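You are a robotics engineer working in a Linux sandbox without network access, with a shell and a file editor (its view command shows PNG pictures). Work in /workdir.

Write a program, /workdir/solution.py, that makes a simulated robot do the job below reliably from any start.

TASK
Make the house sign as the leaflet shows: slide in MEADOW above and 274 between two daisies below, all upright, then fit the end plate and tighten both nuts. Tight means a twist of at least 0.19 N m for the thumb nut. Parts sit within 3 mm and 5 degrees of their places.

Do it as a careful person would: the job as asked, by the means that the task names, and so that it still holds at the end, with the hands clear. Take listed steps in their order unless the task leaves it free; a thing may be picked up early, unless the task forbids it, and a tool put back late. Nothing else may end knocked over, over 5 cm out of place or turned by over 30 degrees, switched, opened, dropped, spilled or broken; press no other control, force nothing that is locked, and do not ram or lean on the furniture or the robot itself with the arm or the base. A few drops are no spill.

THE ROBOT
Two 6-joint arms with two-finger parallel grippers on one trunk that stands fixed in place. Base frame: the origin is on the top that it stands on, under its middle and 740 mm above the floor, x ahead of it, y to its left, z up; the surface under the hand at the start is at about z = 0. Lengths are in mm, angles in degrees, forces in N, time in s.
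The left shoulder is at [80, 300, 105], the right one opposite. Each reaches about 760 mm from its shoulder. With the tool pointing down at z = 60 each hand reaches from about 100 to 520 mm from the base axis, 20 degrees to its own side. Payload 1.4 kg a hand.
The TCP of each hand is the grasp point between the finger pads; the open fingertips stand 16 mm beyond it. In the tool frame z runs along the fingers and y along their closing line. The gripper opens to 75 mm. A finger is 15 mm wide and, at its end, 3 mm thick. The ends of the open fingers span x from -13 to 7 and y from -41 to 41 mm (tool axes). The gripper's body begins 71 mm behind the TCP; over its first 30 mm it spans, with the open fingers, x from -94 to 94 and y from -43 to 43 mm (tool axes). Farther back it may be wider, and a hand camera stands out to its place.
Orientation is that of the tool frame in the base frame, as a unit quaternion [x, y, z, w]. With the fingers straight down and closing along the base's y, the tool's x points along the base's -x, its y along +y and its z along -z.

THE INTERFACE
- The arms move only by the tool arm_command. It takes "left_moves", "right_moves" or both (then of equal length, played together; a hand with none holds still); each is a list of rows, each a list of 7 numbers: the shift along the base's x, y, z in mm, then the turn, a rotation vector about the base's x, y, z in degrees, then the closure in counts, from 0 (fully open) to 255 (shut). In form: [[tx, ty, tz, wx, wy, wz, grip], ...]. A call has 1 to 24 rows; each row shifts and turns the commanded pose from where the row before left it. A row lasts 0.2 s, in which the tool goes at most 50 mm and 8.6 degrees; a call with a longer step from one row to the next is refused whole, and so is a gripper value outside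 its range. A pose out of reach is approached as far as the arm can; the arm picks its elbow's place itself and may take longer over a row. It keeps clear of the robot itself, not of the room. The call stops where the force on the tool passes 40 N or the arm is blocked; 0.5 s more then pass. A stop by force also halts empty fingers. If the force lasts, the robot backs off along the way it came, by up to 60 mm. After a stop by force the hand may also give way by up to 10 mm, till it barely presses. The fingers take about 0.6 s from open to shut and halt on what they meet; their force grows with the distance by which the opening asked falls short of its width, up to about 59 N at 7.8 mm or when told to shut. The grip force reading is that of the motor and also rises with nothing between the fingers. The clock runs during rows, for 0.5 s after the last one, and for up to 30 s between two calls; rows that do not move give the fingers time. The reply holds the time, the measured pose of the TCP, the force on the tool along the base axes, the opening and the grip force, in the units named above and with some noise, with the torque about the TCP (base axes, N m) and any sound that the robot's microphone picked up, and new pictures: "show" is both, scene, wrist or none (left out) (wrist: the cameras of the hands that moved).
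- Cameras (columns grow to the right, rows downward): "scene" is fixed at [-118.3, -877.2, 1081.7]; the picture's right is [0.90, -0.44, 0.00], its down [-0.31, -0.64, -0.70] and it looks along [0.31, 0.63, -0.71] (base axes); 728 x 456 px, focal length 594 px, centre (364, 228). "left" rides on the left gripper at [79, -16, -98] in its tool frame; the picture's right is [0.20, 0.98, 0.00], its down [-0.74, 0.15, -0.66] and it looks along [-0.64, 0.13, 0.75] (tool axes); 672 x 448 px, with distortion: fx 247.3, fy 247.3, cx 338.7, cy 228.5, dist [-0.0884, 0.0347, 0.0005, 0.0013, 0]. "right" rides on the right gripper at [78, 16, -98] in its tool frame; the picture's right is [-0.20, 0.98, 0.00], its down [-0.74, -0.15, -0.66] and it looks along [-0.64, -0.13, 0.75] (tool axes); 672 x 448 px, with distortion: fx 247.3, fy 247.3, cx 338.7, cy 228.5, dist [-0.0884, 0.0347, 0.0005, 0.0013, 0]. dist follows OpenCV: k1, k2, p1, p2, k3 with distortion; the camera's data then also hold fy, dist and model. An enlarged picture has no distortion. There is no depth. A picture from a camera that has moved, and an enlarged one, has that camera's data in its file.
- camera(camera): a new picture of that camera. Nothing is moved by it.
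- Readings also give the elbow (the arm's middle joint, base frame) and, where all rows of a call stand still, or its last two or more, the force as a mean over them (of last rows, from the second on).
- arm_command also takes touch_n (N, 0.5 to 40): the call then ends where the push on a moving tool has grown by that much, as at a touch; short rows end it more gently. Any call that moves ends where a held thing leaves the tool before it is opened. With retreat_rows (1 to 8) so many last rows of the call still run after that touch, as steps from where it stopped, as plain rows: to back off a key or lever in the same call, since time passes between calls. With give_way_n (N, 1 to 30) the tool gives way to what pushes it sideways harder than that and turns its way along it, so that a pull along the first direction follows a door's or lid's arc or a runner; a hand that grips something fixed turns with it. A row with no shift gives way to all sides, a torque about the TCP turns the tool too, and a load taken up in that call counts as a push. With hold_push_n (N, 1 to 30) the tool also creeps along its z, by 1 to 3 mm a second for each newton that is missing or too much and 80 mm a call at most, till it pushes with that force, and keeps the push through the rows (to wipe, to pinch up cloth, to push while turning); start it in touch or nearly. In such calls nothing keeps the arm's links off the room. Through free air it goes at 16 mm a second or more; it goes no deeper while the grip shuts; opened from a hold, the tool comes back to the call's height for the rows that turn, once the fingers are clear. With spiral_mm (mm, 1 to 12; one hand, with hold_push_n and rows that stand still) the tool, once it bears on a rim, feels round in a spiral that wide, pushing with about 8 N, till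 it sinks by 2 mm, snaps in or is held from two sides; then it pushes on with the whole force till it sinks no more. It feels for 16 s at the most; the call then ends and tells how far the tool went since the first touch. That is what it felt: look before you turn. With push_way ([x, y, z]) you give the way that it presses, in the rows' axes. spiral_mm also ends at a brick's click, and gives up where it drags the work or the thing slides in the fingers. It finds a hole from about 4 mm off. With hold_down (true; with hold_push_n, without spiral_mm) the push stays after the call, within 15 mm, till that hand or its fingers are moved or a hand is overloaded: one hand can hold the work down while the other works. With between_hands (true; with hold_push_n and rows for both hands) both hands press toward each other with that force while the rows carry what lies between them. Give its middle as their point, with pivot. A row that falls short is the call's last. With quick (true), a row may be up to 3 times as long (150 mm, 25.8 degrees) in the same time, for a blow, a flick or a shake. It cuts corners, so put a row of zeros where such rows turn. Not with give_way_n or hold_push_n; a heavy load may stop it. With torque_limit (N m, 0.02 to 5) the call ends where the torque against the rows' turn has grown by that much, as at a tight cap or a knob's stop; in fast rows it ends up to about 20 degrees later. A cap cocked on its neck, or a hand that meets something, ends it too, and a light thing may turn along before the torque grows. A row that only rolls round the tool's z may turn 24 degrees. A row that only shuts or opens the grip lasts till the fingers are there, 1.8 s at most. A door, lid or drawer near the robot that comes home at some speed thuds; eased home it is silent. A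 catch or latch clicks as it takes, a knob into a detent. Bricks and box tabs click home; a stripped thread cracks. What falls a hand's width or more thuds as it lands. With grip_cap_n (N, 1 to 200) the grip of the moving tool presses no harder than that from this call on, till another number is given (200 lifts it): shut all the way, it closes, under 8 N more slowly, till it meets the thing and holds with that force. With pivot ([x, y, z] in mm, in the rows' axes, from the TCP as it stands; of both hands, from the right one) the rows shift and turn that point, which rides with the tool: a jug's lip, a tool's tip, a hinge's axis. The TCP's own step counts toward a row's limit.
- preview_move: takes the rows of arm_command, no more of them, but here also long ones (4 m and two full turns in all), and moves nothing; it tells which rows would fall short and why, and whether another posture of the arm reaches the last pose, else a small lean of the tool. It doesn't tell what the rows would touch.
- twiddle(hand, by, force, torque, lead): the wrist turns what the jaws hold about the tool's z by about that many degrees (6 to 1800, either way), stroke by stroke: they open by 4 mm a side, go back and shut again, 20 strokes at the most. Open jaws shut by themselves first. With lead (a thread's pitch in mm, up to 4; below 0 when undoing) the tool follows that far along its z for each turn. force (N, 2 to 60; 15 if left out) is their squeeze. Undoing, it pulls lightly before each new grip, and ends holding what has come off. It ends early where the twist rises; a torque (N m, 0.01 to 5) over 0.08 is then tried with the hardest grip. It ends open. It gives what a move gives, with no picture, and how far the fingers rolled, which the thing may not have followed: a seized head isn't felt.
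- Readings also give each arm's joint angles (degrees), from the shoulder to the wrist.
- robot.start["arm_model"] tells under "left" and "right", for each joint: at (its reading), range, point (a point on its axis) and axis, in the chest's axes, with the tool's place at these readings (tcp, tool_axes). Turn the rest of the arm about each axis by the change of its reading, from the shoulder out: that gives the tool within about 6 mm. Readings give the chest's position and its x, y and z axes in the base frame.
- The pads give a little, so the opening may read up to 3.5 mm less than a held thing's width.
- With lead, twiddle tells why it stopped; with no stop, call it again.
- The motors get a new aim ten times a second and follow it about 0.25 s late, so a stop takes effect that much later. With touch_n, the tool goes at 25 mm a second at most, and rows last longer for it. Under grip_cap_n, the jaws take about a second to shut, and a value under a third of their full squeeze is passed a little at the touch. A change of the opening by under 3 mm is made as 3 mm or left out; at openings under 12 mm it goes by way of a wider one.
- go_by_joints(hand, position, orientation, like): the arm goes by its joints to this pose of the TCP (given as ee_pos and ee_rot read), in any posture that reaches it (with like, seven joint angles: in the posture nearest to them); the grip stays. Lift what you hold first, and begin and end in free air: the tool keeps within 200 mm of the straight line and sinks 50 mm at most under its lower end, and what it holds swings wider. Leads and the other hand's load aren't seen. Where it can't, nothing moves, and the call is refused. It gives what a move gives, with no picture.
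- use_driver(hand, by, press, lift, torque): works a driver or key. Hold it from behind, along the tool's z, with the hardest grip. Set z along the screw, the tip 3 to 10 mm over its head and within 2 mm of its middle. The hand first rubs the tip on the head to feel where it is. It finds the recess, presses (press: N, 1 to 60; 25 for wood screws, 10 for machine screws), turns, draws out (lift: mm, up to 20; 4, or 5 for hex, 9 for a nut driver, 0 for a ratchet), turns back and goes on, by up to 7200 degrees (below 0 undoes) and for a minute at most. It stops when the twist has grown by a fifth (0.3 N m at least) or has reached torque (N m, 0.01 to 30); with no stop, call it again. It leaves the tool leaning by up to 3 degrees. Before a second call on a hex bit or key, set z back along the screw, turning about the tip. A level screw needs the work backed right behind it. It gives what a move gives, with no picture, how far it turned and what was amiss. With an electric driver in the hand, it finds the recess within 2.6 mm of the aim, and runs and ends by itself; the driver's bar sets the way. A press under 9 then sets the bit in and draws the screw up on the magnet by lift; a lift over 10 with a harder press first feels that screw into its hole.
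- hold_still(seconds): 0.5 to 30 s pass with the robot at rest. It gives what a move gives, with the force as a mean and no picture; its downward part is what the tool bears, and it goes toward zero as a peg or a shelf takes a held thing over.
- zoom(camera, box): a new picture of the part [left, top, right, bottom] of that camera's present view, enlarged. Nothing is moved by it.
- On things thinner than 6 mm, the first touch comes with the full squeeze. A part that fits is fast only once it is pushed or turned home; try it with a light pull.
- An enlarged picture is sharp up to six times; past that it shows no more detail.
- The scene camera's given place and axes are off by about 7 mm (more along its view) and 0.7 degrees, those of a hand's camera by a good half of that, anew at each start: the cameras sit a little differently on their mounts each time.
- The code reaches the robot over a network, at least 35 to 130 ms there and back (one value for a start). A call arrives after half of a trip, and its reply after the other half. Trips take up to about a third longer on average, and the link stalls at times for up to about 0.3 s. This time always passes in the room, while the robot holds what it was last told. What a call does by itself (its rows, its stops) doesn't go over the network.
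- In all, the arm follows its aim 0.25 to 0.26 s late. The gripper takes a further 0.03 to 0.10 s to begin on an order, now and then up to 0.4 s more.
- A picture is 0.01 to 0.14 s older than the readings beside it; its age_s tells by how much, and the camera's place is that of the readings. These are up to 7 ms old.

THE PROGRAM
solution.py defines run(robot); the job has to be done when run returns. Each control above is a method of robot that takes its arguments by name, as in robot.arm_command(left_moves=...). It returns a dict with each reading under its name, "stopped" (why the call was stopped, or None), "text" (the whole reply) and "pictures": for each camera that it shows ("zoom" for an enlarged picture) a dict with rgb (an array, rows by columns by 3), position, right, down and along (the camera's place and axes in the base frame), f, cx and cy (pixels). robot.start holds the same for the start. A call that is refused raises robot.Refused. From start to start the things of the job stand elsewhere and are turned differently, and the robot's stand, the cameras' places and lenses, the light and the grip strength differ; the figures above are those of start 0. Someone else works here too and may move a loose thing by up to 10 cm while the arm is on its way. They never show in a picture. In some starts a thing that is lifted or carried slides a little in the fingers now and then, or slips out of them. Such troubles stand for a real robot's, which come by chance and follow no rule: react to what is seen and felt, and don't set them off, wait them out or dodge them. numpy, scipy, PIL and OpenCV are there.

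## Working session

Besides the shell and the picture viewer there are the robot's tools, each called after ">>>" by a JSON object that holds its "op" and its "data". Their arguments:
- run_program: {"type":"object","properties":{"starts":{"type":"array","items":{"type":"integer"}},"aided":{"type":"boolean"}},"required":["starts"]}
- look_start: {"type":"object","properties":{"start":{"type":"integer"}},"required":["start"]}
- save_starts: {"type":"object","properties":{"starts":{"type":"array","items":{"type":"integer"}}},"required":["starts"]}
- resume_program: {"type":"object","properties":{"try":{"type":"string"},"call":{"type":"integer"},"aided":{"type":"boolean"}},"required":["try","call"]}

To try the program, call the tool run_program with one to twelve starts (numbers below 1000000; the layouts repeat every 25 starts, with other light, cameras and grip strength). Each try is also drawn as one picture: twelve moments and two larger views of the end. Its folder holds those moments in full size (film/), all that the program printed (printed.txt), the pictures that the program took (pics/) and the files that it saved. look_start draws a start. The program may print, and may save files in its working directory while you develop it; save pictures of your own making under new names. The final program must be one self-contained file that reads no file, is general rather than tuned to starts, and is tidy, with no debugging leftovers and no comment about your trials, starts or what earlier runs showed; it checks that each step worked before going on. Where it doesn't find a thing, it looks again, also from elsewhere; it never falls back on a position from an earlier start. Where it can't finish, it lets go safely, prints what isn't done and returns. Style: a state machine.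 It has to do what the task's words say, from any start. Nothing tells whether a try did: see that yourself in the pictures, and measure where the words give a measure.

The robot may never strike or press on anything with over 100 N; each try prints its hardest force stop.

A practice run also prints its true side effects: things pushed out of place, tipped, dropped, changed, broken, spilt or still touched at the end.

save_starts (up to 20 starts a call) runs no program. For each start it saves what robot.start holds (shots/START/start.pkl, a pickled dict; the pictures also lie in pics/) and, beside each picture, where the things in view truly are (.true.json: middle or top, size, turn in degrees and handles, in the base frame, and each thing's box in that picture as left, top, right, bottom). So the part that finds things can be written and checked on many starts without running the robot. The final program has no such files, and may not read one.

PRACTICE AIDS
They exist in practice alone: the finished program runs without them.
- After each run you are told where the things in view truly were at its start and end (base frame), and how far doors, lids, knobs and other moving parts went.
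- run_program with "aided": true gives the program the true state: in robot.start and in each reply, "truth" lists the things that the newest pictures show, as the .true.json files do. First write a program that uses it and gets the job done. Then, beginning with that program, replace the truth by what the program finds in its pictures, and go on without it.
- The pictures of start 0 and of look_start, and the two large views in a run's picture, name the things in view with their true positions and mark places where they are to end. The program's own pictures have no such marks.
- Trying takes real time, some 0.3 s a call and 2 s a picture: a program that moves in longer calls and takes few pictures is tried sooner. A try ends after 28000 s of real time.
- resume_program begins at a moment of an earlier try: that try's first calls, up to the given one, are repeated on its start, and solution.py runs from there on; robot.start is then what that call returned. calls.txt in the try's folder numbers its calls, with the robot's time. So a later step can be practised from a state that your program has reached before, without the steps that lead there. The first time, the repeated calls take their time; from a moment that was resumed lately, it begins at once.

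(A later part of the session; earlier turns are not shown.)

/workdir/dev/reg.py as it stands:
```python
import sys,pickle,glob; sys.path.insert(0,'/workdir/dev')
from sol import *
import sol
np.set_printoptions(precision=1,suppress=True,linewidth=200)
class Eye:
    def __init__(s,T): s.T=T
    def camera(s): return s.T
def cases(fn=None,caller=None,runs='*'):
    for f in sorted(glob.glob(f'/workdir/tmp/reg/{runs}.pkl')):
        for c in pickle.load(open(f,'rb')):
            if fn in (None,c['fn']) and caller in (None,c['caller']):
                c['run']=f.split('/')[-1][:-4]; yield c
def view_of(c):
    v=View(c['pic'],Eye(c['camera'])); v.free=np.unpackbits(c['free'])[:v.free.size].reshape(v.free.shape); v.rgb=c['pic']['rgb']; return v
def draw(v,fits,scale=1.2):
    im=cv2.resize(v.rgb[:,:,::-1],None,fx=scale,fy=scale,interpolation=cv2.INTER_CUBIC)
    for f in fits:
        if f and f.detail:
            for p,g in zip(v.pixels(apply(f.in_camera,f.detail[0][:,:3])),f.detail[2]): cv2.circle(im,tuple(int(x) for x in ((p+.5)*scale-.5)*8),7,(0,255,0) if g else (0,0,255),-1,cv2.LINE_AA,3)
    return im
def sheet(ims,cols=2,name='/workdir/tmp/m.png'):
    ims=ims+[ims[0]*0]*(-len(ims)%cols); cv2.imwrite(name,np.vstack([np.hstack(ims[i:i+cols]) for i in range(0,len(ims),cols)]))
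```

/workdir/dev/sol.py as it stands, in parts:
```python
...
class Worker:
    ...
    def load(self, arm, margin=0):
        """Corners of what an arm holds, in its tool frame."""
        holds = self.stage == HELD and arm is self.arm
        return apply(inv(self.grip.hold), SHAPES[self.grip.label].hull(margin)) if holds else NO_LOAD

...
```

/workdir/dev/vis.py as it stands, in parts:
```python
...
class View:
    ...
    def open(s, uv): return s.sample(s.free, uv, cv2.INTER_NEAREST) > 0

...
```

```bash
cd /workdir; for s in 262 312; do echo == $s; grep -n "touch\|pressed\|dragged\|SETBACK\|grip \|-- \(drag\|search\|overview\|recover\)" runs/054_start$s/log.txt | cut -c1-200 | awk -F: '$1>0' | tail -75; done
```

```text
== 262
342:touch left 14 inf 165.39 23.49 -110.17 [-12.6  12.2] 46.20
343:touch left 75.00 inf 165.39 23.49 -110.17 [-12.6  12.2] 46.20
344:touch right 14 1.77 14.99 35.43 -107.32 [1.7 8.8] 33.12
345:touch right 75.00 3.65 15.76 50.51 66.86 [1.6 8.8] 28.31
349:grip left 55.00 -30 inf [ 718.2 -172.4    0. ]
350:touch left 14 inf -169.13 23.49 -110.17 [-12.6  12.2] 46.20
351:touch left 75.00 inf -169.13 23.49 -110.17 [-12.6  12.2] 46.20
352:touch right 14 2.18 -10.85 48.91 75.72 [8.  4.2] 29.82
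353:touch right 75.00 3.67 19.11 48.03 -90.69 [4.9 7.6] 30.93
357:-- drag 7 #413 604s
358:pressed [-118.9   73.9    0. ] [11.1  1.3  2.5] 4.58 [1.4, 0.5, 3.1] 48.91
359:dragged [23.1  2.7  1.8] 7.00 [12.5, 2.8, 0.4]
361:grip right 42.00 41 7.41 [611.4 -99.4   0. ]
368:SETBACK the fingers met something on the way down
369:-- recover 7 #431 629s
371:grip right 42.00 41 13.37 [ 624.8 -101.2    0. ]
383:SETBACK the place on the table is taken
384:-- recover 7 #447 652s
392:grip left 42.00 30 1.33 [199.9 -77.1   0. ]
404:SETBACK the frame is not seen where it was
405:-- recover 7 #470 678s
407:-- overview 7 #472 680s
433:grip right 55.00 -30 7.98 [ 137.6 -212.6    0. ]
438:SETBACK the right arm stopped: a move fell short
439:-- recover 4 #549 816s
441:grip right 55.00 -30 10.32 [ 137.5 -212.2    0. ]
442:touch left 14 1.08 -66.50 16.56 -71.11 [5.8 6.5] 56.00
443:touch left 75.00 2.95 -69.40 25.54 -88.36 [6.3 6.3] 50.26
444:touch right 14 0.69 -91.08 10.00 -119.22 [8.3 3.6] 56.54
445:touch right 75.00 2.32 151.00 10.00 120.00 [-0.7 -9. ] 56.47
449:-- drag 4 #554 834s
450:pressed [ 0.8 40.   0. ] [1.  2.9 1.2] 0.53 [1.7, 1.6, 13.1] 10.00
451:dragged [ -6.2 -25.8   1.8] 6.76 [0.6, -4.1, 6.3]
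453:grip right 42.00 -15 4.52 [ 132.9 -199.8    0. ]
460:SETBACK the fingers met something on the way down
461:-- recover 4 #569 851s
463:grip right 55.00 -30 10.64 [ 133.2 -206.1    0. ]
464:touch left 14 1.17 -78.98 15.01 -106.73 [7.9 4.5] 54.09
465:touch left 75.00 3.07 -69.28 23.69 -86.75 [8.3 4.1] 51.52
466:touch right 14 0.71 -114.36 10.00 -120.00 [9. 0.] 56.47
467:touch right 75.00 2.29 155.15 10.00 120.00 [-0.1 -9. ] 56.47
471:-- drag 4 #573 868s
472:pressed [16.5 36.4  0. ] [2.8 0.5 1.1] 0.22 [2.2, 0.9, 15.7] 10.00
473:dragged [-15.4 -28.8   1.7] 8.27 [1.1, -3.3, 8.2]
475:grip right 42.00 -15 8.51 [ 131.6 -198.8    0. ]
482:SETBACK the fingers met something on the way down
483:-- recover 4 #590 885s
485:grip right 55.00 -30 10.26 [ 132.9 -203.3    0. ]
486:touch left 14 1.13 -78.16 14.37 -104.85 [7.7 4.4] 54.89
487:touch left 75.00 3.02 -70.27 23.43 -86.99 [8.4 4.5] 51.71
488:touch right 14 0.73 -121.98 10.00 -115.83 [ 8.9 -1.3] 56.85
489:touch right 75.00 2.27 157.25 10.00 120.00 [ 0.2 -9. ] 56.47
493:-- drag 4 #594 904s
494:pressed [21.2 33.9  0. ] [4.  1.  0.7] 0.56 [2.9, 0.5, 15.8] 10.00
495:dragged [-18.1 -26.2   1.5] 8.49 [-0.1, -4.6, 10.3]
497:grip right 42.00 0 8.04 [ 132.  -196.2    0. ]
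510:grip left 42.00 0 0.15 [327.1 -52.4   0. ]
540:grip left 55.00 -30 inf [759.5  14.6   0. ]
541:touch left 14 2.50 -13.36 57.46 -89.18 [-3.9 -8.6] 22.03
542:touch left 75.00 5.38 -8.03 58.51 -89.97 [-10.7 -19.5] 21.04
543:touch right 14 inf -29.47 23.49 -110.17 [-12.6  12.2] 46.20
544:touch right 75.00 inf -29.47 23.49 -110.17 [-12.6  12.2] 46.20
548:-- drag daisy #654 974s
549:pressed [-187.5   69.6    0. ] [ 9.1 -1.7  1.8] 3.57 [1.0, 0.6, 3.0] 57.46
550:dragged [12.7 -5.   2.1] 5.90 [2.7, -0.6, 1.8]
552:grip left 42.00 30 4.60 [574.8  79.8   0. ]
565:grip left 42.00 0 0.19 [474.1 100.5   0. ]
595:grip right 14 15 3.54 [ 391.3 -192.8    0. ]
599:grip right 14 15 3.53 [ 373.6 -139.2    0. ]
612:grip left 14 0 0.23 [373.6 -27.3   0. ]
632:grip right 24.50 0 4.49 [ 263.9 -191.3    0. ]
645:grip left 24.50 0 1.53 [176.2 -99.7   0. ]
721:grip right 24.50 30 5.67 [ 545.3 -172.     0. ]
725:grip right 24.50 30 5.66 [ 530.8 -126.3    0. ]
738:grip left 24.50 0 1.46 [375.2  -1.8   0. ]
== 312
492:touch right 14 inf 165.28 23.49 -110.17 [-12.6  12.2] 46.20
493:touch right 75.00 inf 165.28 23.49 -110.17 [-12.6  12.2] 46.20
494:SETBACK the 7 tile is out of reach
495:-- recover 7 #460 680s
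497:-- search 7 #460 680s
500:grip left 55.00 -30 inf [ 728. -300.    0.]
501:touch left 14 inf 165.97 23.49 -110.17 [-12.6  12.2] 46.20
502:touch left 75.00 inf 165.97 23.49 -110.17 [-12.6  12.2] 46.20
503:touch right 14 inf 165.97 23.49 -110.17 [-12.6  12.2] 46.20
504:touch right 75.00 inf 165.97 23.49 -110.17 [-12.6  12.2] 46.20
505:SETBACK the 7 tile is out of reach
506:-- recover 7 #461 684s
508:-- search 7 #461 684s
511:grip left 55.00 -30 inf [ 727.7 -299.7    0. ]
512:touch left 14 inf 165.94 23.49 -110.17 [-12.6  12.2] 46.20
513:touch left 75.00 inf 165.94 23.49 -110.17 [-12.6  12.2] 46.20
514:touch right 14 inf 165.94 23.49 -110.17 [-12.6  12.2] 46.20
515:touch right 75.00 inf 165.94 23.49 -110.17 [-12.6  12.2] 46.20
516:SETBACK the 7 tile is out of reach
517:-- recover 7 #462 688s
519:-- search 7 #462 688s
522:grip left 55.00 -30 inf [ 727.9 -299.6    0. ]
523:touch left 14 inf 165.90 23.49 -110.17 [-12.6  12.2] 46.20
524:touch left 75.00 inf 165.90 23.49 -110.17 [-12.6  12.2] 46.20
525:touch right 14 inf 165.90 23.49 -110.17 [-12.6  12.2] 46.20
526:touch right 75.00 inf 165.90 23.49 -110.17 [-12.6  12.2] 46.20
527:SETBACK the 7 tile is out of reach
528:-- recover 7 #463 692s
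530:-- search 7 #463 692s
533:grip left 55.00 -30 inf [ 728.  -299.5    0. ]
534:touch left 14 inf 166.00 23.49 -110.17 [-12.6  12.2] 46.20
535:touch left 75.00 inf 166.00 23.49 -110.17 [-12.6  12.2] 46.20
536:touch right 14 inf 166.00 23.49 -110.17 [-12.6  12.2] 46.20
537:touch right 75.00 inf 166.00 23.49 -110.17 [-12.6  12.2] 46.20
538:SETBACK the 7 tile is out of reach
539:-- recover 7 #464 697s
541:-- search 7 #464 697s
544:grip left 55.00 -30 inf [ 728.  -299.3    0. ]
545:touch left 14 inf 166.02 23.49 -110.17 [-12.6  12.2] 46.20
546:touch left 75.00 inf 166.02 23.49 -110.17 [-12.6  12.2] 46.20
547:touch right 14 inf 166.02 23.49 -110.17 [-12.6  12.2] 46.20
548:touch right 75.00 inf 166.02 23.49 -110.17 [-12.6  12.2] 46.20
549:SETBACK the 7 tile is out of reach
550:-- recover 7 #465 702s
552:-- search 7 #465 702s
555:grip left 55.00 -30 inf [ 727.8 -299.1    0. ]
556:touch left 14 inf 166.18 23.49 -110.17 [-12.6  12.2] 46.20
557:touch left 75.00 inf 166.18 23.49 -110.17 [-12.6  12.2] 46.20
558:touch right 14 inf 166.18 23.49 -110.17 [-12.6  12.2] 46.20
559:touch right 75.00 inf 166.18 23.49 -110.17 [-12.6  12.2] 46.20
560:SETBACK the 7 tile is out of reach
561:-- recover 7 #466 706s
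563:-- search 7 #466 706s
566:grip left 55.00 -30 inf [ 722.9 -296.7    0. ]
567:touch left 14 inf 165.58 23.49 -110.17 [-12.6  12.2] 46.20
568:touch left 75.00 inf 165.58 23.49 -110.17 [-12.6  12.2] 46.20
569:touch right 14 inf 165.58 23.49 -110.17 [-12.6  12.2] 46.20
570:touch right 75.00 inf 165.58 23.49 -110.17 [-12.6  12.2] 46.20
571:SETBACK the 7 tile is out of reach
572:-- recover 7 #467 714s
574:-- search 7 #467 714s
577:grip left 55.00 -30 inf [ 721.6 -295.8    0. ]
578:touch left 14 inf 165.25 23.49 -110.17 [-12.6  12.2] 46.20
579:touch left 75.00 inf 165.25 23.49 -110.17 [-12.6  12.2] 46.20
580:touch right 14 inf 165.25 23.49 -110.17 [-12.6  12.2] 46.20
581:touch right 75.00 inf 165.25 23.49 -110.17 [-12.6  12.2] 46.20
582:SETBACK the 7 tile is out of reach
583:-- recover 7 #468 718s
585:-- search 7 #468 718s
588:grip left 55.00 -30 inf [ 722.7 -296.2    0. ]
589:touch left 14 inf 165.39 23.49 -110.17 [-12.6  12.2] 46.20
590:touch left 75.00 inf 165.39 23.49 -110.17 [-12.6  12.2] 46.20
591:touch right 14 inf 165.39 23.49 -110.17 [-12.6  12.2] 46.20
592:touch right 75.00 inf 165.39 23.49 -110.17 [-12.6  12.2] 46.20
593:SETBACK the 7 tile is out of reach
```

```bash
cd /workdir; cat src/h_work.py
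```

```text
# ---------------------------------------------------------------- moves and measurements that the states share

LOOKOUT = np.array([0, 5, 78, 86, 0, 0.0])
HAND_BOXES = ([0, 0, 360, 240], [312, 0, 672, 240])
LOOSE, HELD, LAID = range(3)


def lookout(arm, azimuth, roll=0):
    """A high posture; its azimuth and roll count away from the other arm."""
    return LOOKOUT + arm.side * np.array([azimuth, 0, 0, 0, 0, roll])


class Worker:
    """The robot at one step of the job, whose thing lies LOOSE, is HELD, or has been LAID in the frame.

    `seen` is the frame's pose as the working arm last saw it, and `rest` the laid thing's pose in the frame."""

    def __init__(self, robot):
        self.robot, self.world = robot, World(robot)
        self.planner = Planner(self.world)
        self.steps, self.done, self.stage = leaflet_steps(), [], LOOSE
        self.grip = self.aim = self.seen = self.rest = None
        self.misses = 0

    @property
    def step(self):
        return self.steps[0]

    @property
    def arm(self):
        return self.grip.arm

    def load(self, arm, margin=0):
        """Corners of what an arm holds, in its tool frame."""
        holds = self.stage == HELD and arm is self.arm
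        return apply(inv(self.grip.hold), SHAPES[self.grip.label].hull(margin)) if holds else NO_LOAD

    def lose(self, T):
        """The step's thing has to be sought, first around a pose."""
        self.stage, self.world.last_seen[self.step.label] = LOOSE, T

    def under_lips(self, T):
        """How far the front corners of the step's thing at a pose reach under the lips; far below 0 where they can't."""
        local = inv(self.world.frame.pose) @ T
        hull = apply(local, SHAPES[self.step.label].hull())
        front = hull[hull[:, 0].argsort()[:4]]
        in_line = apart(local, shift(0, self.step.laid[1, 3])) < 160 and abs(local[1, 3] - self.step.laid[1, 3]) < 8
        return CHANNEL_END - front[:, 0] - 1000 * (self.step.label not in WIDTHS or not in_line or front[:, 2].max() > LIP_TOP + 2)

    # -- moving

    def go(self, arm, posture, gap=None):
        """Through the air to a posture; fingers that are to narrow do so first, those that are to open last."""
        arm.regain_step()
        gap = arm.gap if gap is None else gap
        if np.abs(posture - arm.q).max() > 1.5:
            if gap < arm.gap - 3:
                arm.want_gap(gap)
            arm.follow(self.planner.way(arm, posture, min(gap, arm.gap), self.load(arm)))
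            arm.regain_step()
        if abs(gap - arm.gap) > 4 and not len(self.load(arm)):
            arm.set_gap(gap)

    def travel(self, arm, tool, gap=None):
        """Park the other arm and take this one to a pose in free air."""
        self.aim = None
        for other in self.world.arms:
            if other is not arm:
                self.go(other, self.planner.parks[other])
        self.aim, posture = (arm, tool), arm.solve(tool)
        if np.isnan(posture).any():
            raise Blocked(f"a pose is beyond the {arm.name} arm's reach")
        self.go(arm, posture, gap)

    def rise(self, arm):
        """Up, until the fingertips and their load are clear of all the parts; a stretched arm draws in as it goes."""
        tool, shares = arm.tool(), np.linspace(0, 1, 6)[1:, None]
        lift = TRAVEL - apply(tool, np.vstack([hand_points(arm.gap), self.load(arm)]))[:, 2].min()
        inward = -np.clip((50 - arm.q[2]) / 30, 0, 0.5) * turn(2, arm.q[0])[:3, 0]
        path = arm.solve(shift(*(lift * shares * (Z + shares * inward)).T) @ tool)
        if lift > 3 and not np.isnan(path).all():
            arm.follow(path[~np.isnan(path[:, 0])], free=False)

    def lower(self, tool, pace):
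        """Straight down to a pose, unless something is in the way; the height that is left."""
        arm = self.arm
        for height in np.arange(0, max(arm.miss(tool)[0][2] - 4, 1), 18)[::-1]:
            arm.follow(arm.straight(shift(z=height) @ tool, pace), free=False)
            if arm.miss(tool)[0][2] > height + 5:
                break
        note("lowered", *arm.miss(tool), arm.reply[arm.name + "_wrist_force"])
        return arm.miss(tool)[0][2]

    def pinch(self):
        self.arm.set_gap(0)
        note("gap", self.arm.gap, self.grip.width)
        if not self.grip.holds():
            raise Setback(f"the fingers missed {self.step}")

    def take_hold(self, tool):
        """Lower the open fingers to a pose around the thing, and shut them."""
        self.arm.settle(shift(z=16) @ tool, within=1.6)
        if self.lower(tool, pace=6) > 2.5 and self.lower(shift(z=-1.5) @ tool, pace=3) > 6.5:
            raise Blocked("the fingers met something on the way down")
        self.pinch()
        self.stage = HELD

    def release(self, stage, by=9):
        self.arm.set_gap(self.grip.width + by)
        self.stage = stage
        self.rise(self.arm)

    def thread_on(self, place):
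        """Lower the held thing from a pose on the studs' tips until it has slid onto them, feeling round if it catches."""
        arm, tool = self.arm, place @ self.grip.hold
        arm.settle(shift(z=3) @ tool, within=0.6)
        note("over", *arm.miss(shift(z=3) @ tool))
        for radius in (0, 2, 3.5):
            if radius:
                angles = np.radians(np.linspace(0, 720, 23))
                reach, sway = radius * np.sin(angles / 4) ** 0.3, 8 if self.grip.label == "nut" else 1.2
                path = arm.solve(place @ shift(reach * np.cos(angles), reach * np.sin(angles), -4)
                                 @ turn(2, sway * np.sin(1.5 * angles)) @ self.grip.hold)
                arm.follow(np.vstack([arm.q, path[~np.isnan(path[:, 0])]]), free=False)
            if self.lower(shift(z=-8) @ tool, pace=2) < 5:
                return
        raise Setback(f"{self.step} does not go onto the studs")

    # -- looking

    def clear_air(self, arm, posture):
        return not self.world.room or self.planner.hazard(arm, posture, OPEN) < 3.5

    def scan(self, arm, bearings):
        """Whole and enlarged views from lookouts at some azimuths and rolls, as far as the air is clear."""
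        wide, close = [], []
        for posture in (lookout(arm, *bearing) for bearing in bearings):
            if not self.clear_air(arm, posture):
                break
            self.go(arm, posture, OPEN)
            views = [self.world.look(arm, part).without([apply(arm.tool(), self.load(arm, 5))]) for part in (None, *HAND_BOXES)]
            wide, close = wide + views[:1], close + views[1:]
        self.go(arm, self.planner.parks[arm])
        return wide, close

    def close_up(self, T, margin):
        """An enlarged view of the step's thing at a pose, or at several."""
        return self.world.close_up(self.arm, apply(T, SHAPES[self.step.label].hull(margin)).reshape(-1, 3))

    def measure_hold(self):
        """Find how the thing now sits in the fingers; the view of it and of what lies below, or None."""
        grip, arm = self.grip, self.arm
        view = self.close_up(arm.tool() @ inv(grip.hold), 30 if grip.label == "nut" else 15)
        fit = fit_held(view, grip.label, grip.hold, arm.mount)
        note("hold", view, [fit], fit and untwist(grip.hold @ arm.mount @ fit.in_camera))
        if fit:
            grip.hold = inv(arm.mount @ fit.in_camera)
            grip.fits_frame &= -0.5 < grip.tips() < grip.level + 4.5 and abs(tilt_of(grip.hold) - 180 + abs(grip.lean)) < 12
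            return view

    def measure_frame(self, T):
        """Look at the frame's open end, leaving out the step's thing at the pose T and the nuts that are on."""
        world, frame = self.world, self.world.frame
        view = world.close_up(self.arm, apply(frame.pose, corners(box(40, 170, -90, 90, 0, 45))))
        others = [frame.pose @ step.final for step in self.done if step.label == "nut"]
        view = view.without([apply(place, SHAPES[self.step.label].hull(3)) for place in [T, *others]])
        fit = fit_slab(view, frame.label, inv(view.camera) @ frame.pose, STEADY, thorough=True)
        note("frame", view, [fit], fit and untwist(inv(frame.pose @ shift(131)) @ fit.pose @ shift(131)))
        if not fit or not frame.matches(fit.pose, 8):
            world.miss(frame)
        if not fit:
            raise Blocked("the frame is not seen where it was")
        self.seen = fit.pose
        world.record(fit, 8)
        world.calibrate(1)

    def line_up(self):
        """Measure the held thing and the frame below it from one pose; the view of the thing."""
        view = self.measure_hold()
        self.grip.tries += 1
        if not view or not self.grip.fits_frame:
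            self.grip.fits_frame = False
            raise (Setback if view else Blocked)(f"{self.step} does not sit well in the hand")
        self.measure_frame(self.arm.tool() @ inv(self.grip.hold))
        return view

    def inspect(self, spread, *work):
        """Measure how the thing lies in the frame, with a hand that can also get to the poses `work`."""
        label = self.step.label
        self.grip = self.planner.handler(label, levelled(self.rest), *work)
        self.travel(self.arm, hover(self.world.frame.pose @ levelled(self.rest)) @ self.grip.hold, self.grip.gap)
        self.measure_frame(self.world.frame.pose @ self.rest)
        view = self.close_up(self.seen @ np.array([self.rest, self.step.laid]), 15)
        if spread is IN_CHANNEL:
            view = view.without(apply(self.seen, corners(box(-106, 106, a - 1, b + 1, LIP_TOP - 3.5, LIP_TOP))) for a, b in LIPS)
            fit = fit_in_channel(view, label, self.seen @ self.rest)
        else:
            spreads = (spread, LYING_FLAT) if spread is ON_STUDS else (spread,)
            fits = filter(None, (fit_known(view, label, self.seen @ self.rest, each) for each in spreads))
            fit = max(fits, key=lambda fit: fit.share, default=None)
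        note("inspect", view, [fit], fit and untwist(inv(self.seen) @ fit.pose), self.arm.name, self.grip.lean)
        if not fit:
            self.misses += 1
            if self.misses % 2 == 0:
                self.lose(self.seen @ self.rest)
            raise Blocked(f"{self.step} is not seen in the frame")
        self.rest, self.misses = inv(self.seen) @ fit.pose, 0
```

```bash
cd /workdir; for s in 262 287 337 362; do echo == $s; awk '/-- choose 7/{f=1} /-- choose 4/{f=0} f' runs/054_start$s/log.txt | grep -v "touch left" | grep "touch\|pressed\|dragged\|SETBACK\|grip \|^at\|^to\|-- \(drag\|search\|overview\)" | cut -c1-170; done; sed -n '/^class Room/,/^class World/p' src/f_world.py
```

```text
== 262
grip left 55.00 -30 inf [ 724.  -304.3    0. ]
touch right 14 14.00 1.70 38.72 -119.54 [  7.4 -13.6] 18.30
touch right 75.00 6.65 -6.26 55.33 -93.61 [  7.1 -19.5] 21.98
at [-4.9  0.2 -0.3  0.   0.  -1.1]
-- drag 7 #398 553s
SETBACK the right arm stopped: stopped in row 7 (right hand): the arm was blocked (hand on something outside); the commanded pose is now the measured one
grip left 55.00 -30 inf [ 724.1 -306.2    0. ]
touch right 14 14.05 3.59 38.79 -117.56 [ 11.2 -15.6] 19.76
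touch right 75.00 7.71 5.14 50.49 -99.05 [  8.4 -17.4] 21.94
at [ 1.  -0.7  0.9  0.   0.   0. ]
-- drag 7 #402 564s
pressed [-30.9 157.    0. ] [6.4 1.6 2.1] 3.55 [-0.7, 0.3, 2.1] 50.49
dragged [ 12.  -11.4   1.2] 4.75 [-2.4, -2.8, 3.2]
grip left 55.00 -30 inf [ 699. -161.    0.]
touch right 14 1.77 14.99 35.43 -107.32 [1.7 8.8] 33.12
touch right 75.00 3.65 15.76 50.51 66.86 [1.6 8.8] 28.31
grip left 55.00 -30 inf [ 718.2 -172.4    0. ]
touch right 14 2.18 -10.85 48.91 75.72 [8.  4.2] 29.82
touch right 75.00 3.67 19.11 48.03 -90.69 [4.9 7.6] 30.93
at [-1.5  1.7 -1.   0.   0.   0.1]
-- drag 7 #413 604s
pressed [-118.9   73.9    0. ] [11.1  1.3  2.5] 4.58 [1.4, 0.5, 3.1] 48.91
dragged [23.1  2.7  1.8] 7.00 [12.5, 2.8, 0.4]
grip right 42.00 41 7.41 [611.4 -99.4   0. ]
at [-11.8  -6.7  -0.4   0.    0.    0.1]
SETBACK the fingers met something on the way down
grip right 42.00 41 13.37 [ 624.8 -101.2    0. ]
at [-0.4 -2.8  0.1  0.   0.  -0. ]
to False [250.  50.   0.] 120.00
SETBACK the place on the table is taken
to False [200. -75.   0.] 90.00
grip left 42.00 30 1.33 [199.9 -77.1   0. ]
at [-4.7  4.2  1.1  0.   0.   0.3]
to True [130.9 -33.2  14.4] 0.00
SETBACK the frame is not seen where it was
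-- overview 7 #472 680s
to True [130.9 -33.2  14.4] 0.00
== 287
grip left 55.00 -30 inf [ 726.3 -305.6    0. ]
touch right 14 23.62 -1.20 38.41 -120.00 [ 12.2 -12.4] 18.43
touch right 75.00 11.21 1.41 48.71 -101.09 [  9.3 -15.1] 21.82
at [-3.  -4.2  1.6  0.   0.  -0.3]
-- drag 7 #414 576s
SETBACK a pose is beyond the right arm's reach
grip left 55.00 -30 inf [ 728.4 -305.4    0. ]
touch right 14 24.00 -1.42 38.55 -120.00 [ 13.  -10.2] 18.21
touch right 75.00 14.25 0.77 50.50 -113.65 [  7.7 -17.8] 5.41
at [ 2.5  1.8 -4.4  0.   0.   0.1]
-- drag 7 #416 585s
pressed [-78.  205.7   0. ] [11.7  5.3  9.6] 4.96 [-5.0, -0.2, 3.9] 50.50
dragged [ 14.7 -13.4   7.9] 6.09 [4.4, -1.8, 4.1]
grip right 42.00 41 7.39 [ 650.7 -117.     0. ]
SETBACK the 7 tile is not seen where it was
-- search 7 #425 599s
grip left 55.00 -30 inf [ 725.7 -303.9    0. ]
touch right 14 24.31 -1.47 38.34 -120.00 [ 10.5 -12. ] 18.54
touch right 75.00 14.83 1.07 49.97 -101.70 [  6.3 -16.8] 19.46
at [-5.2 -4.3  1.5  0.   0.  -5.4]
-- drag 7 #429 610s
SETBACK a pose is beyond the right arm's reach
grip left 55.00 -30 inf [ 731.9 -306.7    0. ]
touch right 14 26.09 -3.37 39.25 -120.00 [12.9 -6.1] 17.10
touch right 75.00 14.27 -2.46 51.82 -116.04 [  3.7 -19.5] 0.91
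at [3.  0.6 1.8 0.  0.  0.4]
-- drag 7 #431 619s
pressed [-58.1 127.4   0. ] [7.6 1.4 4.6] 4.04 [-0.2, 0.3, 3.8] 51.82
dragged [ 14.9 -15.5   6.8] 6.20 [4.3, -1.4, 3.6]
grip right 42.00 41 24.39 [ 679.5 -193.7    0. ]
SETBACK the 7 tile is not seen where it was
-- search 7 #440 632s
grip left 55.00 -30 inf [ 730.3 -304.2    0. ]
touch right 14 28.55 -2.93 40.76 -120.00 [ 12.7 -14. ] 14.68
touch right 75.00 18.02 -15.13 55.12 46.22 [ 9.4 -5. ] 12.83
at [-5.2 -1.5  2.9  0.   0.  -2.5]
-- drag 7 #443 642s
pressed [-78.6 162.    0. ] [10.2  1.2  4.2] 4.66 [-6.4, -0.2, 0.5] 55.12
dragged [17.6 -4.8  4.8] 6.01 [4.1, 0.1, 2.9]
grip right 42.00 41 11.39 [ 662.4 -152.5    0. ]
at [-4.8 -8.9  1.5  0.   0.   4.1]
to False [250.  50.   0.] 120.00
SETBACK the place on the table is taken
to False [200. -75.   0.] 90.00
SETBACK the place on the table is taken
to False [ 300. -100.    0.] 90.00
SETBACK the place on the table is taken
to False [ 400. -100.    0.] 90.00
grip right 55.00 0 4.32 [403.7 -98.3   0. ]
at [-4.7 12.2  0.2  0.   0.  -0.3]
to False [ 400. -100.    0.] 0.00
grip left 42.00 30 1.24 [400.9 -99.7   0. ]
at [-2.4 -2.3  1.3  0.   0.  -0. ]
to True [130.9 -33.2  14.4] 0.00
== 337
grip left 55.00 -30 inf [ 725.  -303.6    0. ]
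touch right 14 inf 166.17 23.49 -110.17 [-12.6  12.2] 46.20
touch right 75.00 16.27 2.52 48.73 -112.70 [  7.  -19.4] 9.05
at [-3.  -0.4  1.3  0.   0.  -0.5]
-- drag 7 #427 595s
pressed [-37.5 134.9   0. ] [8.3 1.3 3.9] 3.93 [0.2, -0.8, 2.7] 48.73
dragged [12.9 -5.7  2.4] 5.62 [1.8, -1.0, 2.7]
grip left 55.00 -30 inf [ 693.9 -178.2    0. ]
touch right 14 1.70 14.23 33.36 -105.82 [1.9 8.8] 37.09
touch right 75.00 3.66 -6.80 50.56 -85.67 [4.9 7.5] 28.59
grip left 55.00 -30 inf [ 714.8 -185.3    0. ]
touch right 14 2.20 -16.71 49.06 74.62 [8.4 3.2] 29.66
touch right 75.00 3.69 31.35 48.35 -81.03 [3.2 8.4] 30.49
at [-0.6  1.1 -0.4  0.   0.   0. ]
-- drag 7 #438 628s
pressed [-110.7   85.6    0. ] [9.  3.3 0.8] 3.70 [-1.0, -0.4, 1.8] 49.06
dragged [17.4  0.8 -1.6] 5.67 [2.7, -0.9, 2.0]
grip right 42.00 41 7.64 [ 612.2 -103.4    0. ]
at [-11.   -1.3  -0.3   0.    0.    2.1]
to False [250.  50.   0.] 120.00
grip left 42.00 0 0.13 [250.3  48.9   0. ]
at [-0.5  3.8 -0.7  0.   0.   0.3]
to True [130.9 -33.2  14.4] 0.00
== 362
grip left 55.00 -30 inf [ 724.5 -304.5    0. ]
touch right 14 inf 165.50 23.49 -110.17 [-12.6  12.2] 46.20
touch right 75.00 14.63 1.80 48.91 -110.28 [ 13.  -19.5] 11.31
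at [-1.7 -0.6  1.   0.   0.  -0.2]
-- drag 7 #401 563s
pressed [-35.8 135.4   0. ] [7.7 1.2 3.6] 4.23 [-4.9, -0.3, 1.8] 48.91
dragged [  9.2 -13.4  -3.1] 4.71 [4.4, -0.6, 1.8]
grip left 55.00 -30 inf [ 691.5 -185.1    0. ]
touch right 14 1.68 12.29 32.45 -108.50 [2.2 8.7] 36.16
touch right 75.00 3.74 -20.28 49.11 74.61 [6.5 6.2] 29.61
SETBACK the 7 tile is not seen where it was
-- search 7 #409 581s
grip left 55.00 -30 inf [ 725.8 -305.8    0. ]
touch right 14 inf 165.31 23.49 -110.17 [-12.6  12.2] 46.20
touch right 75.00 16.32 -1.80 49.63 -112.35 [  8.3 -19.2] 8.07
at [ 0.9 -5.1 -2.2  0.   0.   1.6]
-- drag 7 #412 588s
pressed [-19.4  98.1   0. ] [7.3 0.5 8.4] 4.61 [0.8, 0.4, 1.5] 49.63
dragged [11.9 -7.2  8.1] 5.68 [1.3, -0.8, 2.0]
grip left 55.00 -30 inf [ 715.2 -212.4    0. ]
touch right 14 1.95 16.26 36.52 -104.08 [1.9 8.9] 34.51
touch right 75.00 4.06 -15.05 53.63 55.06 [9.7 4.6] 25.41
grip left 55.00 -30 inf [ 733.5 -220.2    0. ]
touch right 14 3.59 17.48 48.42 -98.23 [  7.  -13.3] 25.54
touch right 75.00 3.72 15.77 49.01 -94.47 [5.  7.5] 27.84
at [ 0.9 -0.9 -0.4  0.   0.   0. ]
-- drag 7 #423 618s
pressed [-11.4  38.4   0. ] [9.9 3.  3.7] 4.11 [2.3, 0.2, 1.8] 48.42
dragged [14.1 -7.3  3.6] 5.33 [3.5, -0.2, 2.3]
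grip left 55.00 -30 inf [ 726.3 -190.9    0. ]
touch right 14 2.22 -22.44 49.65 70.86 [8.6 2.8] 29.08
touch right 75.00 3.77 6.48 54.55 54.53 [6.2 6.6] 23.08
at [-11.9  -0.4   1.2   0.    0.    3. ]
-- drag 7 #432 641s
pressed [-112.6   83.2    0. ] [9.1 1.4 1.4] 3.41 [-1.3, 0.0, 1.5] 49.65
dragged [18.2 -0.8  1.9] 6.18 [3.1, 0.7, 2.7]
grip left 55.00 -30 inf [ 632.  -117.4    0. ]
touch right 14 1.37 24.02 23.38 -103.29 [4.3 7.9] 48.05
touch right 75.00 3.11 25.78 29.63 -102.94 [4. 8.] 42.65
grip left 55.00 -30 inf [ 640.5 -113.8    0. ]
touch right 14 1.43 20.50 25.36 -106.97 [6.6 6.1] 45.32
touch right 75.00 3.21 19.14 34.51 -94.46 [6.8 5.9] 41.47
at [ 0.2  0.  -0.4  0.   0.  -0.1]
-- drag 7 #443 680s
pressed [-37.5 -14.    0. ] [4.7 2.1 4.3] 2.07 [-1.2, 0.3, 1.8] 25.36
dragged [13.7  5.5  4.1] 4.01 [2.9, 1.4, 0.1]
grip right 55.00 41 8.24 [ 611.8 -124.4    0. ]
grip left 55.00 -30 inf [ 633.1 -119.6    0. ]
touch right 14 1.42 9.21 25.02 96.23 [7.8 4.5] 48.74
touch right 75.00 3.11 22.94 29.84 -104.95 [6.5 6.2] 41.79
at [-0.8  2.2  0.1  0.   0.  -0.3]
-- drag 7 #454 707s
pressed [-79.7   6.7   0. ] [5.8 0.8 2.7] 2.64 [2.4, 0.1, 4.1] 25.02
dragged [14.5  2.9  4.3] 4.37 [2.9, 0.4, 2.2]
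grip right 55.00 30 7.86 [ 562.  -113.2    0. ]
grip right 42.00 41 9.54 [ 574.  -111.1    0. ]
at [ 0.3 -0.8  0.9  0.   0.   0. ]
to False [250.  50.   0.] 120.00
grip left 42.00 0 0.12 [252.4  54.4   0. ]
at [-4.5  8.1 -0.7  0.   0.  -0.6]
to True [130.9 -33.2  14.4] 0.00
class Room:
    """Where the table is bare, and how high all that is not part of the job may stand.

    `heights` rise wherever no table is seen; `boards` holds the light things that lean away from the parts."""

    def __init__(self, plan, wood, world):
        arms, marks, things = world.arms, world.marks, world.covered(14)
        chest = np.mean([arm.base for arm in arms], 0)
        feet = np.any([footprint(shift(*place), half) for place, half in
                       [(chest, (70, 60))] + [(arm.footing()[:3, 3] + arm.base, (50, 110)) for arm in arms]], 0)
        stand = footprint(shift(chest[0] - 30, chest[1]), (110, 330)) | feet
        parts = cv2.connectedComponents(np.uint8(morph(wood | things, cv2.MORPH_OPEN, 12)))[1]
        table = np.isin(parts, parts[things]) & (parts > 0)
        tall = morph(larger(~table & ~stand, 12000), cv2.MORPH_CLOSE, 30) & ~things & ~stand
        depth = distance_to(~tall) - distance_to(tall)
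        self.heights = np.maximum(np.minimum(3 * (depth + 30), 12 * (depth + 6)), 10 * (~table & ~stand))
        among = np.zeros(wood.shape, np.uint8)
        places = np.c_[cells(np.array([mark.pose[:2, 3] for mark in marks]))[::-1]]
        cv2.fillConvexPoly(among, cv2.convexHull(places.astype(np.int32)), 1)
        self.table, self.afar = table, distance_to(among > 0)
        self.bare = table & ~feet & (self.heights < 1) & (self.afar < 45)
        light = plan.seen & (cv2.GaussianBlur(plan.colour[..., 0], (0, 0), 3) > -0.45)
        self.boards = self.slopes(tall, morph(larger(morph(tall & light, cv2.MORPH_OPEN, 30), 30000), cv2.MORPH_CLOSE, 80))

    def slopes(self, tall, light):
        """Heights that rise away from the parts over all that is broad and light and has table in front of it."""
        mask = tall & light
        edges = np.dstack(np.gradient(cv2.GaussianBlur(np.float32(mask), (0, 0), 4)))
        away = max(turn(2, np.arange(0, 360, 5))[:, :2, 0],
                   key=lambda way: (np.maximum(edges @ way, 0) ** 8 * np.exp(-self.afar / 80)).sum())
        steps = np.arange(1, 30)[:, None] * away
        fronted = np.any([ndimage.shift(self.table, 3 * step, order=0) for step in steps], 0)
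        mask = tall & morph(morph(mask & fronted, cv2.MORPH_OPEN, 40), cv2.MORPH_DILATE, 20)
        behind, heights = mask, 15.0 * mask
        for step in steps:
            behind = behind & ndimage.shift(mask, step, order=0, mode="nearest")
            heights += 2.1 * CELL * behind
        return cv2.dilate(heights, disc(10))

    def intrusion(self, points):
        """Mean depth of points (..., n, 3) under the heights."""
        return np.clip(self.heights[cells(points)] - np.maximum(points[..., 2], 0), 0, 200).mean(-1)

    def collision(self, points):
        """Greatest depth of points (..., n, 3) in the boards."""
        return np.maximum(self.boards[cells(points)] - np.maximum(points[..., 2], 0), 0).max(-1)


class World:
```

```bash
cd /workdir; ls runs/054_start262/*.pkl | head -50 | tr '\n' ' '; cat dev/rv.py; cat dev/st.py; cat /tmp/a1.py; ls start0; python - <<'E'
import json,glob
for f in glob.glob('/workdir/shots/12/*.true.json')+glob.glob('/workdir/shots/12/pics/*.true.json'):
    d=json.load(open(f))
    for t in (d if isinstance(d,list) else d.get('things',d)):
        if 'leaflet' in str(t): print(f,t)
E
```

```text
runs/054_start262/state_1011.pkl runs/054_start262/state_45.pkl runs/054_start262/state_711.pkl runs/054_start262/state_753.pkl runs/054_start262/state_902.pkl runs/054_start262/tap.pkl from reg import *
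class R:
    Refused=Exception
    def __init__(s,start): s.start=start
def load_room(run):
    d=pickle.load(open(f'/workdir/tmp/room/{run}.pkl','rb')); job=Job(R(d['start'])); w=job.world
    for a,e,m in zip(w.arms,d['errors'],d['mounts']): a.error,a.mount=e,m
    w.marks=[Mark(l,T) for l,T in d['marks']]
    views=[]
    for c in d['views']:
        v=view_of(c); v.scene=c['scene']; views.append(v)
    return job,w,views,d
def picture(w,views,extra=None):
    tot=np.zeros((len(MAP_X),len(MAP_Y),3)); n=np.zeros(tot.shape[:2])
    for v in views:
        uv=v.pixels(P:=apply(inv(v.camera),np.dstack([*np.meshgrid(MAP_X,MAP_Y,indexing='ij'),0*n])))
        slant=np.hypot(MAP_X[:,None]-v.camera[0,3],MAP_Y-v.camera[1,3])/v.camera[2,3]
        k=v.shows(uv)*(P[...,2]>10)*(slant<2.4)*(1+slant**2)**-1.5; tot+=k[...,None]*v.sample(v.rgb,uv); n+=k
    im=(tot/np.maximum(n,1e-6)[...,None]).astype(np.uint8)[:,:,::-1]; S=1.75
    im=cv2.resize(im,None,fx=S,fy=S,interpolation=cv2.INTER_LINEAR)
    H=cv2.resize(w.room.boards.astype(np.float32),None,fx=S,fy=S)
    for lv,col in ((5,(0,255,0)),(60,(0,255,255)),(150,(0,128,255)),(260,(0,0,255))):
        cv2.drawContours(im,cv2.findContours(np.uint8(H>lv),cv2.RETR_LIST,cv2.CHAIN_APPROX_NONE)[0],-1,col,1)
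    px=lambda p:np.int32(np.c_[(p[:,1]-MAP_Y[0])/CELL+.5,(p[:,0]-MAP_X[0])/CELL+.5]*S)
    for m in w.marks: cv2.polylines(im,[px(apply(m.pose,np.array([(1,1,0),(1,-1,0),(-1,-1,0),(-1,1,0)])*(*SHAPES[m.label].half,0)))],True,(255,0,255),1)
    for p in extra or []: cv2.polylines(im,[px(p)],True,(255,255,0),1)
    return np.ascontiguousarray(im[::-1,::-1])
if __name__=='__main__':
    ims=[]
    for run in sys.argv[1:]:
        job,w,views,d=load_room(run); w.draw_map(views,())
        ims.append(picture(w,views,[apply(flat(433,-348,179),[(210,96,0),(-210,96,0),(-210,-96,0),(210,-96,0)])] if run.endswith('t12') else None)); cv2.putText(ims[-1],run,(5,20),0,.6,(255,255,255))
    sheet(ims,3)
import sys,pickle; sys.path.insert(0,'/workdir/dev')
import sol
from sol import *
np.set_printoptions(precision=1,suppress=True,linewidth=200)
class _U(pickle.Unpickler):
    def persistent_load(s,p): return None if p=='robot' else getattr(sol,p[1])
def state(name): return _U(open('/workdir/runs/'+name,'rb')).load()
import sys; sys.path.insert(0,'/workdir/dev')
from st import *
import harness
run=sys.argv[1]; a,b=int(sys.argv[2]),int(sys.argv[3])
import glob; job=state(sorted(glob.glob("/workdir/runs/"+run+"/state_4?.pkl"))[0][14:]); W=job.world; F=W.frame.pose
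print('frame',F[:3,3],yaw_of(F),[ (m.label,m.pose[:2,3]) for m in W.marks])
start,calls=harness.load(run)
for i,(n,k,r) in enumerate(calls):
    if isinstance(r,tuple) or 'left_ee_pos' not in r: continue
    for arm in W.arms:
        before=arm.q; arm.read(r)
        if a<=i+1<=b and arm.name+'_moves' in k:
            T=arm.chain(before)[-1]; Ts=[T]
            for row in k[arm.name+'_moves']:
                T=pose(Rotation.from_rotvec(row[3:6],degrees=True).as_matrix()@T[:3,:3],T[:3,3]+row[:3]); Ts.append(T)
            q=np.vstack([arm.angles(np.array(Ts)),arm.q]); q=q[~np.isnan(q).any(1)]
            links=arm.links(q); P=np.concatenate([apply(links[-1],hand_points(arm.gap))]+[apply(links[kk],bb) for kk,bb in LINK_BULK.items()],-2)
            L=apply(inv(F),P.reshape(-1,3)).reshape(P.shape); over=(np.abs(L[...,:2])<(170,90)).all(-1)
            z=np.where(over,L[...,2],999); j=np.unravel_index(z.argmin(),z.shape)
            print(i+1,arm.name,len(Ts)-1,arm.tool()[:3,3],arm.q,'gap',arm.gap,'min over frame %.0f'%z.min(),(hand_points(arm.gap)[j[1]] if j[1]<len(hand_points(0)) else 'link') if z.min()<999 else '', r[arm.name+'_wrist_force'])
            if len(sys.argv)>4:
                for qq in q: print('     ',arm.tool(qq)[:3,3],qq,apply(arm.tool(qq),hand_points(arm.gap))[:,2].min().round())
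pics
/workdir/shots/12/pics/000_scene.true.json {'name': 'leaflet', 'centre': [433.0, -348.0, 133.0], 'size': [420.0, 193.0, 265.0], 'yaw': 179.0, 'tilt': 0, 'foot_top_z': [0.0, 265.0], 'box': [156, 18, 370, 228]}
/workdir/shots/12/pics/000_right.true.json {'name': 'leaflet', 'centre': [433.0, -348.0, 133.0], 'size': [420.0, 193.0, 265.0], 'yaw': 179.0, 'tilt': 0, 'foot_top_z': [0.0, 265.0], 'box': [-47, -28, 339, 487]}
/workdir/shots/12/pics/000_left.true.json {'name': 'leaflet', 'centre': [433.0, -348.0, 133.0], 'size': [420.0, 193.0, 265.0], 'yaw': 179.0, 'tilt': 0, 'foot_top_z': [0.0, 265.0]}
```

```bash
cd /workdir/dev; ls ../tmp/room | tr '\n' ' '; cat reg.py | head -60; sed -i "s/if run.endswith('t12') else None/if int(run.split('start')[1])%25==12 else None/" rv.py; python rv.py 054_start262 054_start287 054_start312 054_start337 054_start362 050_start137
```

```text
022_start18.pkl 022_start2.pkl 024_start0.pkl 024_start12.pkl 024_start5.pkl 026_start101.pkl 026_start103.pkl 026_start104.pkl 026_start106.pkl 026_start107.pkl 026_start108.pkl 027_start1.pkl 027_start3.pkl 027_start4.pkl 027_start6.pkl 027_start7.pkl 029_start1.pkl 029_start11.pkl 029_start4.pkl 029_start6.pkl 029_start7.pkl 031_start10.pkl 031_start26.pkl 031_start36.pkl 031_start8.pkl 031_start9.pkl 032_start13.pkl 032_start14.pkl 032_start15.pkl 032_start16.pkl 032_start9.pkl 033_start13.pkl 033_start17.pkl 033_start19.pkl 033_start20.pkl 033_start21.pkl 034_start12.pkl 034_start22.pkl 034_start23.pkl 034_start24.pkl 034_start25.pkl 035_start29.pkl 035_start35.pkl 035_start45.pkl 035_start50.pkl 035_start62.pkl 041_start54.pkl 041_start60.pkl 041_start63.pkl 041_start70.pkl 041_start87.pkl 042_start52.pkl 042_start55.pkl 042_start68.pkl 042_start75.pkl 042_start85.pkl 044_start126.pkl 044_start128.pkl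 044_start131.pkl 044_start132.pkl 044_start134.pkl 046_start133.pkl 046_start136.pkl 046_start139.pkl 046_start140.pkl 046_start141.pkl 047_start142.pkl 047_start144.pkl 047_start146.pkl 047_start147.pkl 047_start148.pkl 048_start145.pkl 048_start149.pkl 048_start154.pkl 048_start160.pkl 048_start162.pkl 050_start112.pkl 050_start137.pkl 050_start187.pkl 050_start212.pkl 050_start237.pkl 054_start262.pkl 054_start287.pkl 054_start312.pkl 054_start337.pkl 054_start362.pkl import sys,pickle,glob; sys.path.insert(0,'/workdir/dev')
from sol import *
import sol
np.set_printoptions(precision=1,suppress=True,linewidth=200)
class Eye:
    def __init__(s,T): s.T=T
    def camera(s): return s.T
def cases(fn=None,caller=None,runs='*'):
    for f in sorted(glob.glob(f'/workdir/tmp/reg/{runs}.pkl')):
        for c in pickle.load(open(f,'rb')):
            if fn in (None,c['fn']) and caller in (None,c['caller']):
                c['run']=f.split('/')[-1][:-4]; yield c
def view_of(c):
    v=View(c['pic'],Eye(c['camera'])); v.free=np.unpackbits(c['free'])[:v.free.size].reshape(v.free.shape); v.rgb=c['pic']['rgb']; return v
def draw(v,fits,scale=1.2):
    im=cv2.resize(v.rgb[:,:,::-1],None,fx=scale,fy=scale,interpolation=cv2.INTER_CUBIC)
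    for f in fits:
        if f and f.detail:
            for p,g in zip(v.pixels(apply(f.in_camera,f.detail[0][:,:3])),f.detail[2]): cv2.circle(im,tuple(int(x) for x in ((p+.5)*scale-.5)*8),7,(0,255,0) if g else (0,0,255),-1,cv2.LINE_AA,3)
    return im
def sheet(ims,cols=2,name='/workdir/tmp/m.png'):
    ims=ims+[ims[0]*0]*(-len(ims)%cols); cv2.imwrite(name,np.vstack([np.hstack(ims[i:i+cols]) for i in range(0,len(ims),cols)]))
```

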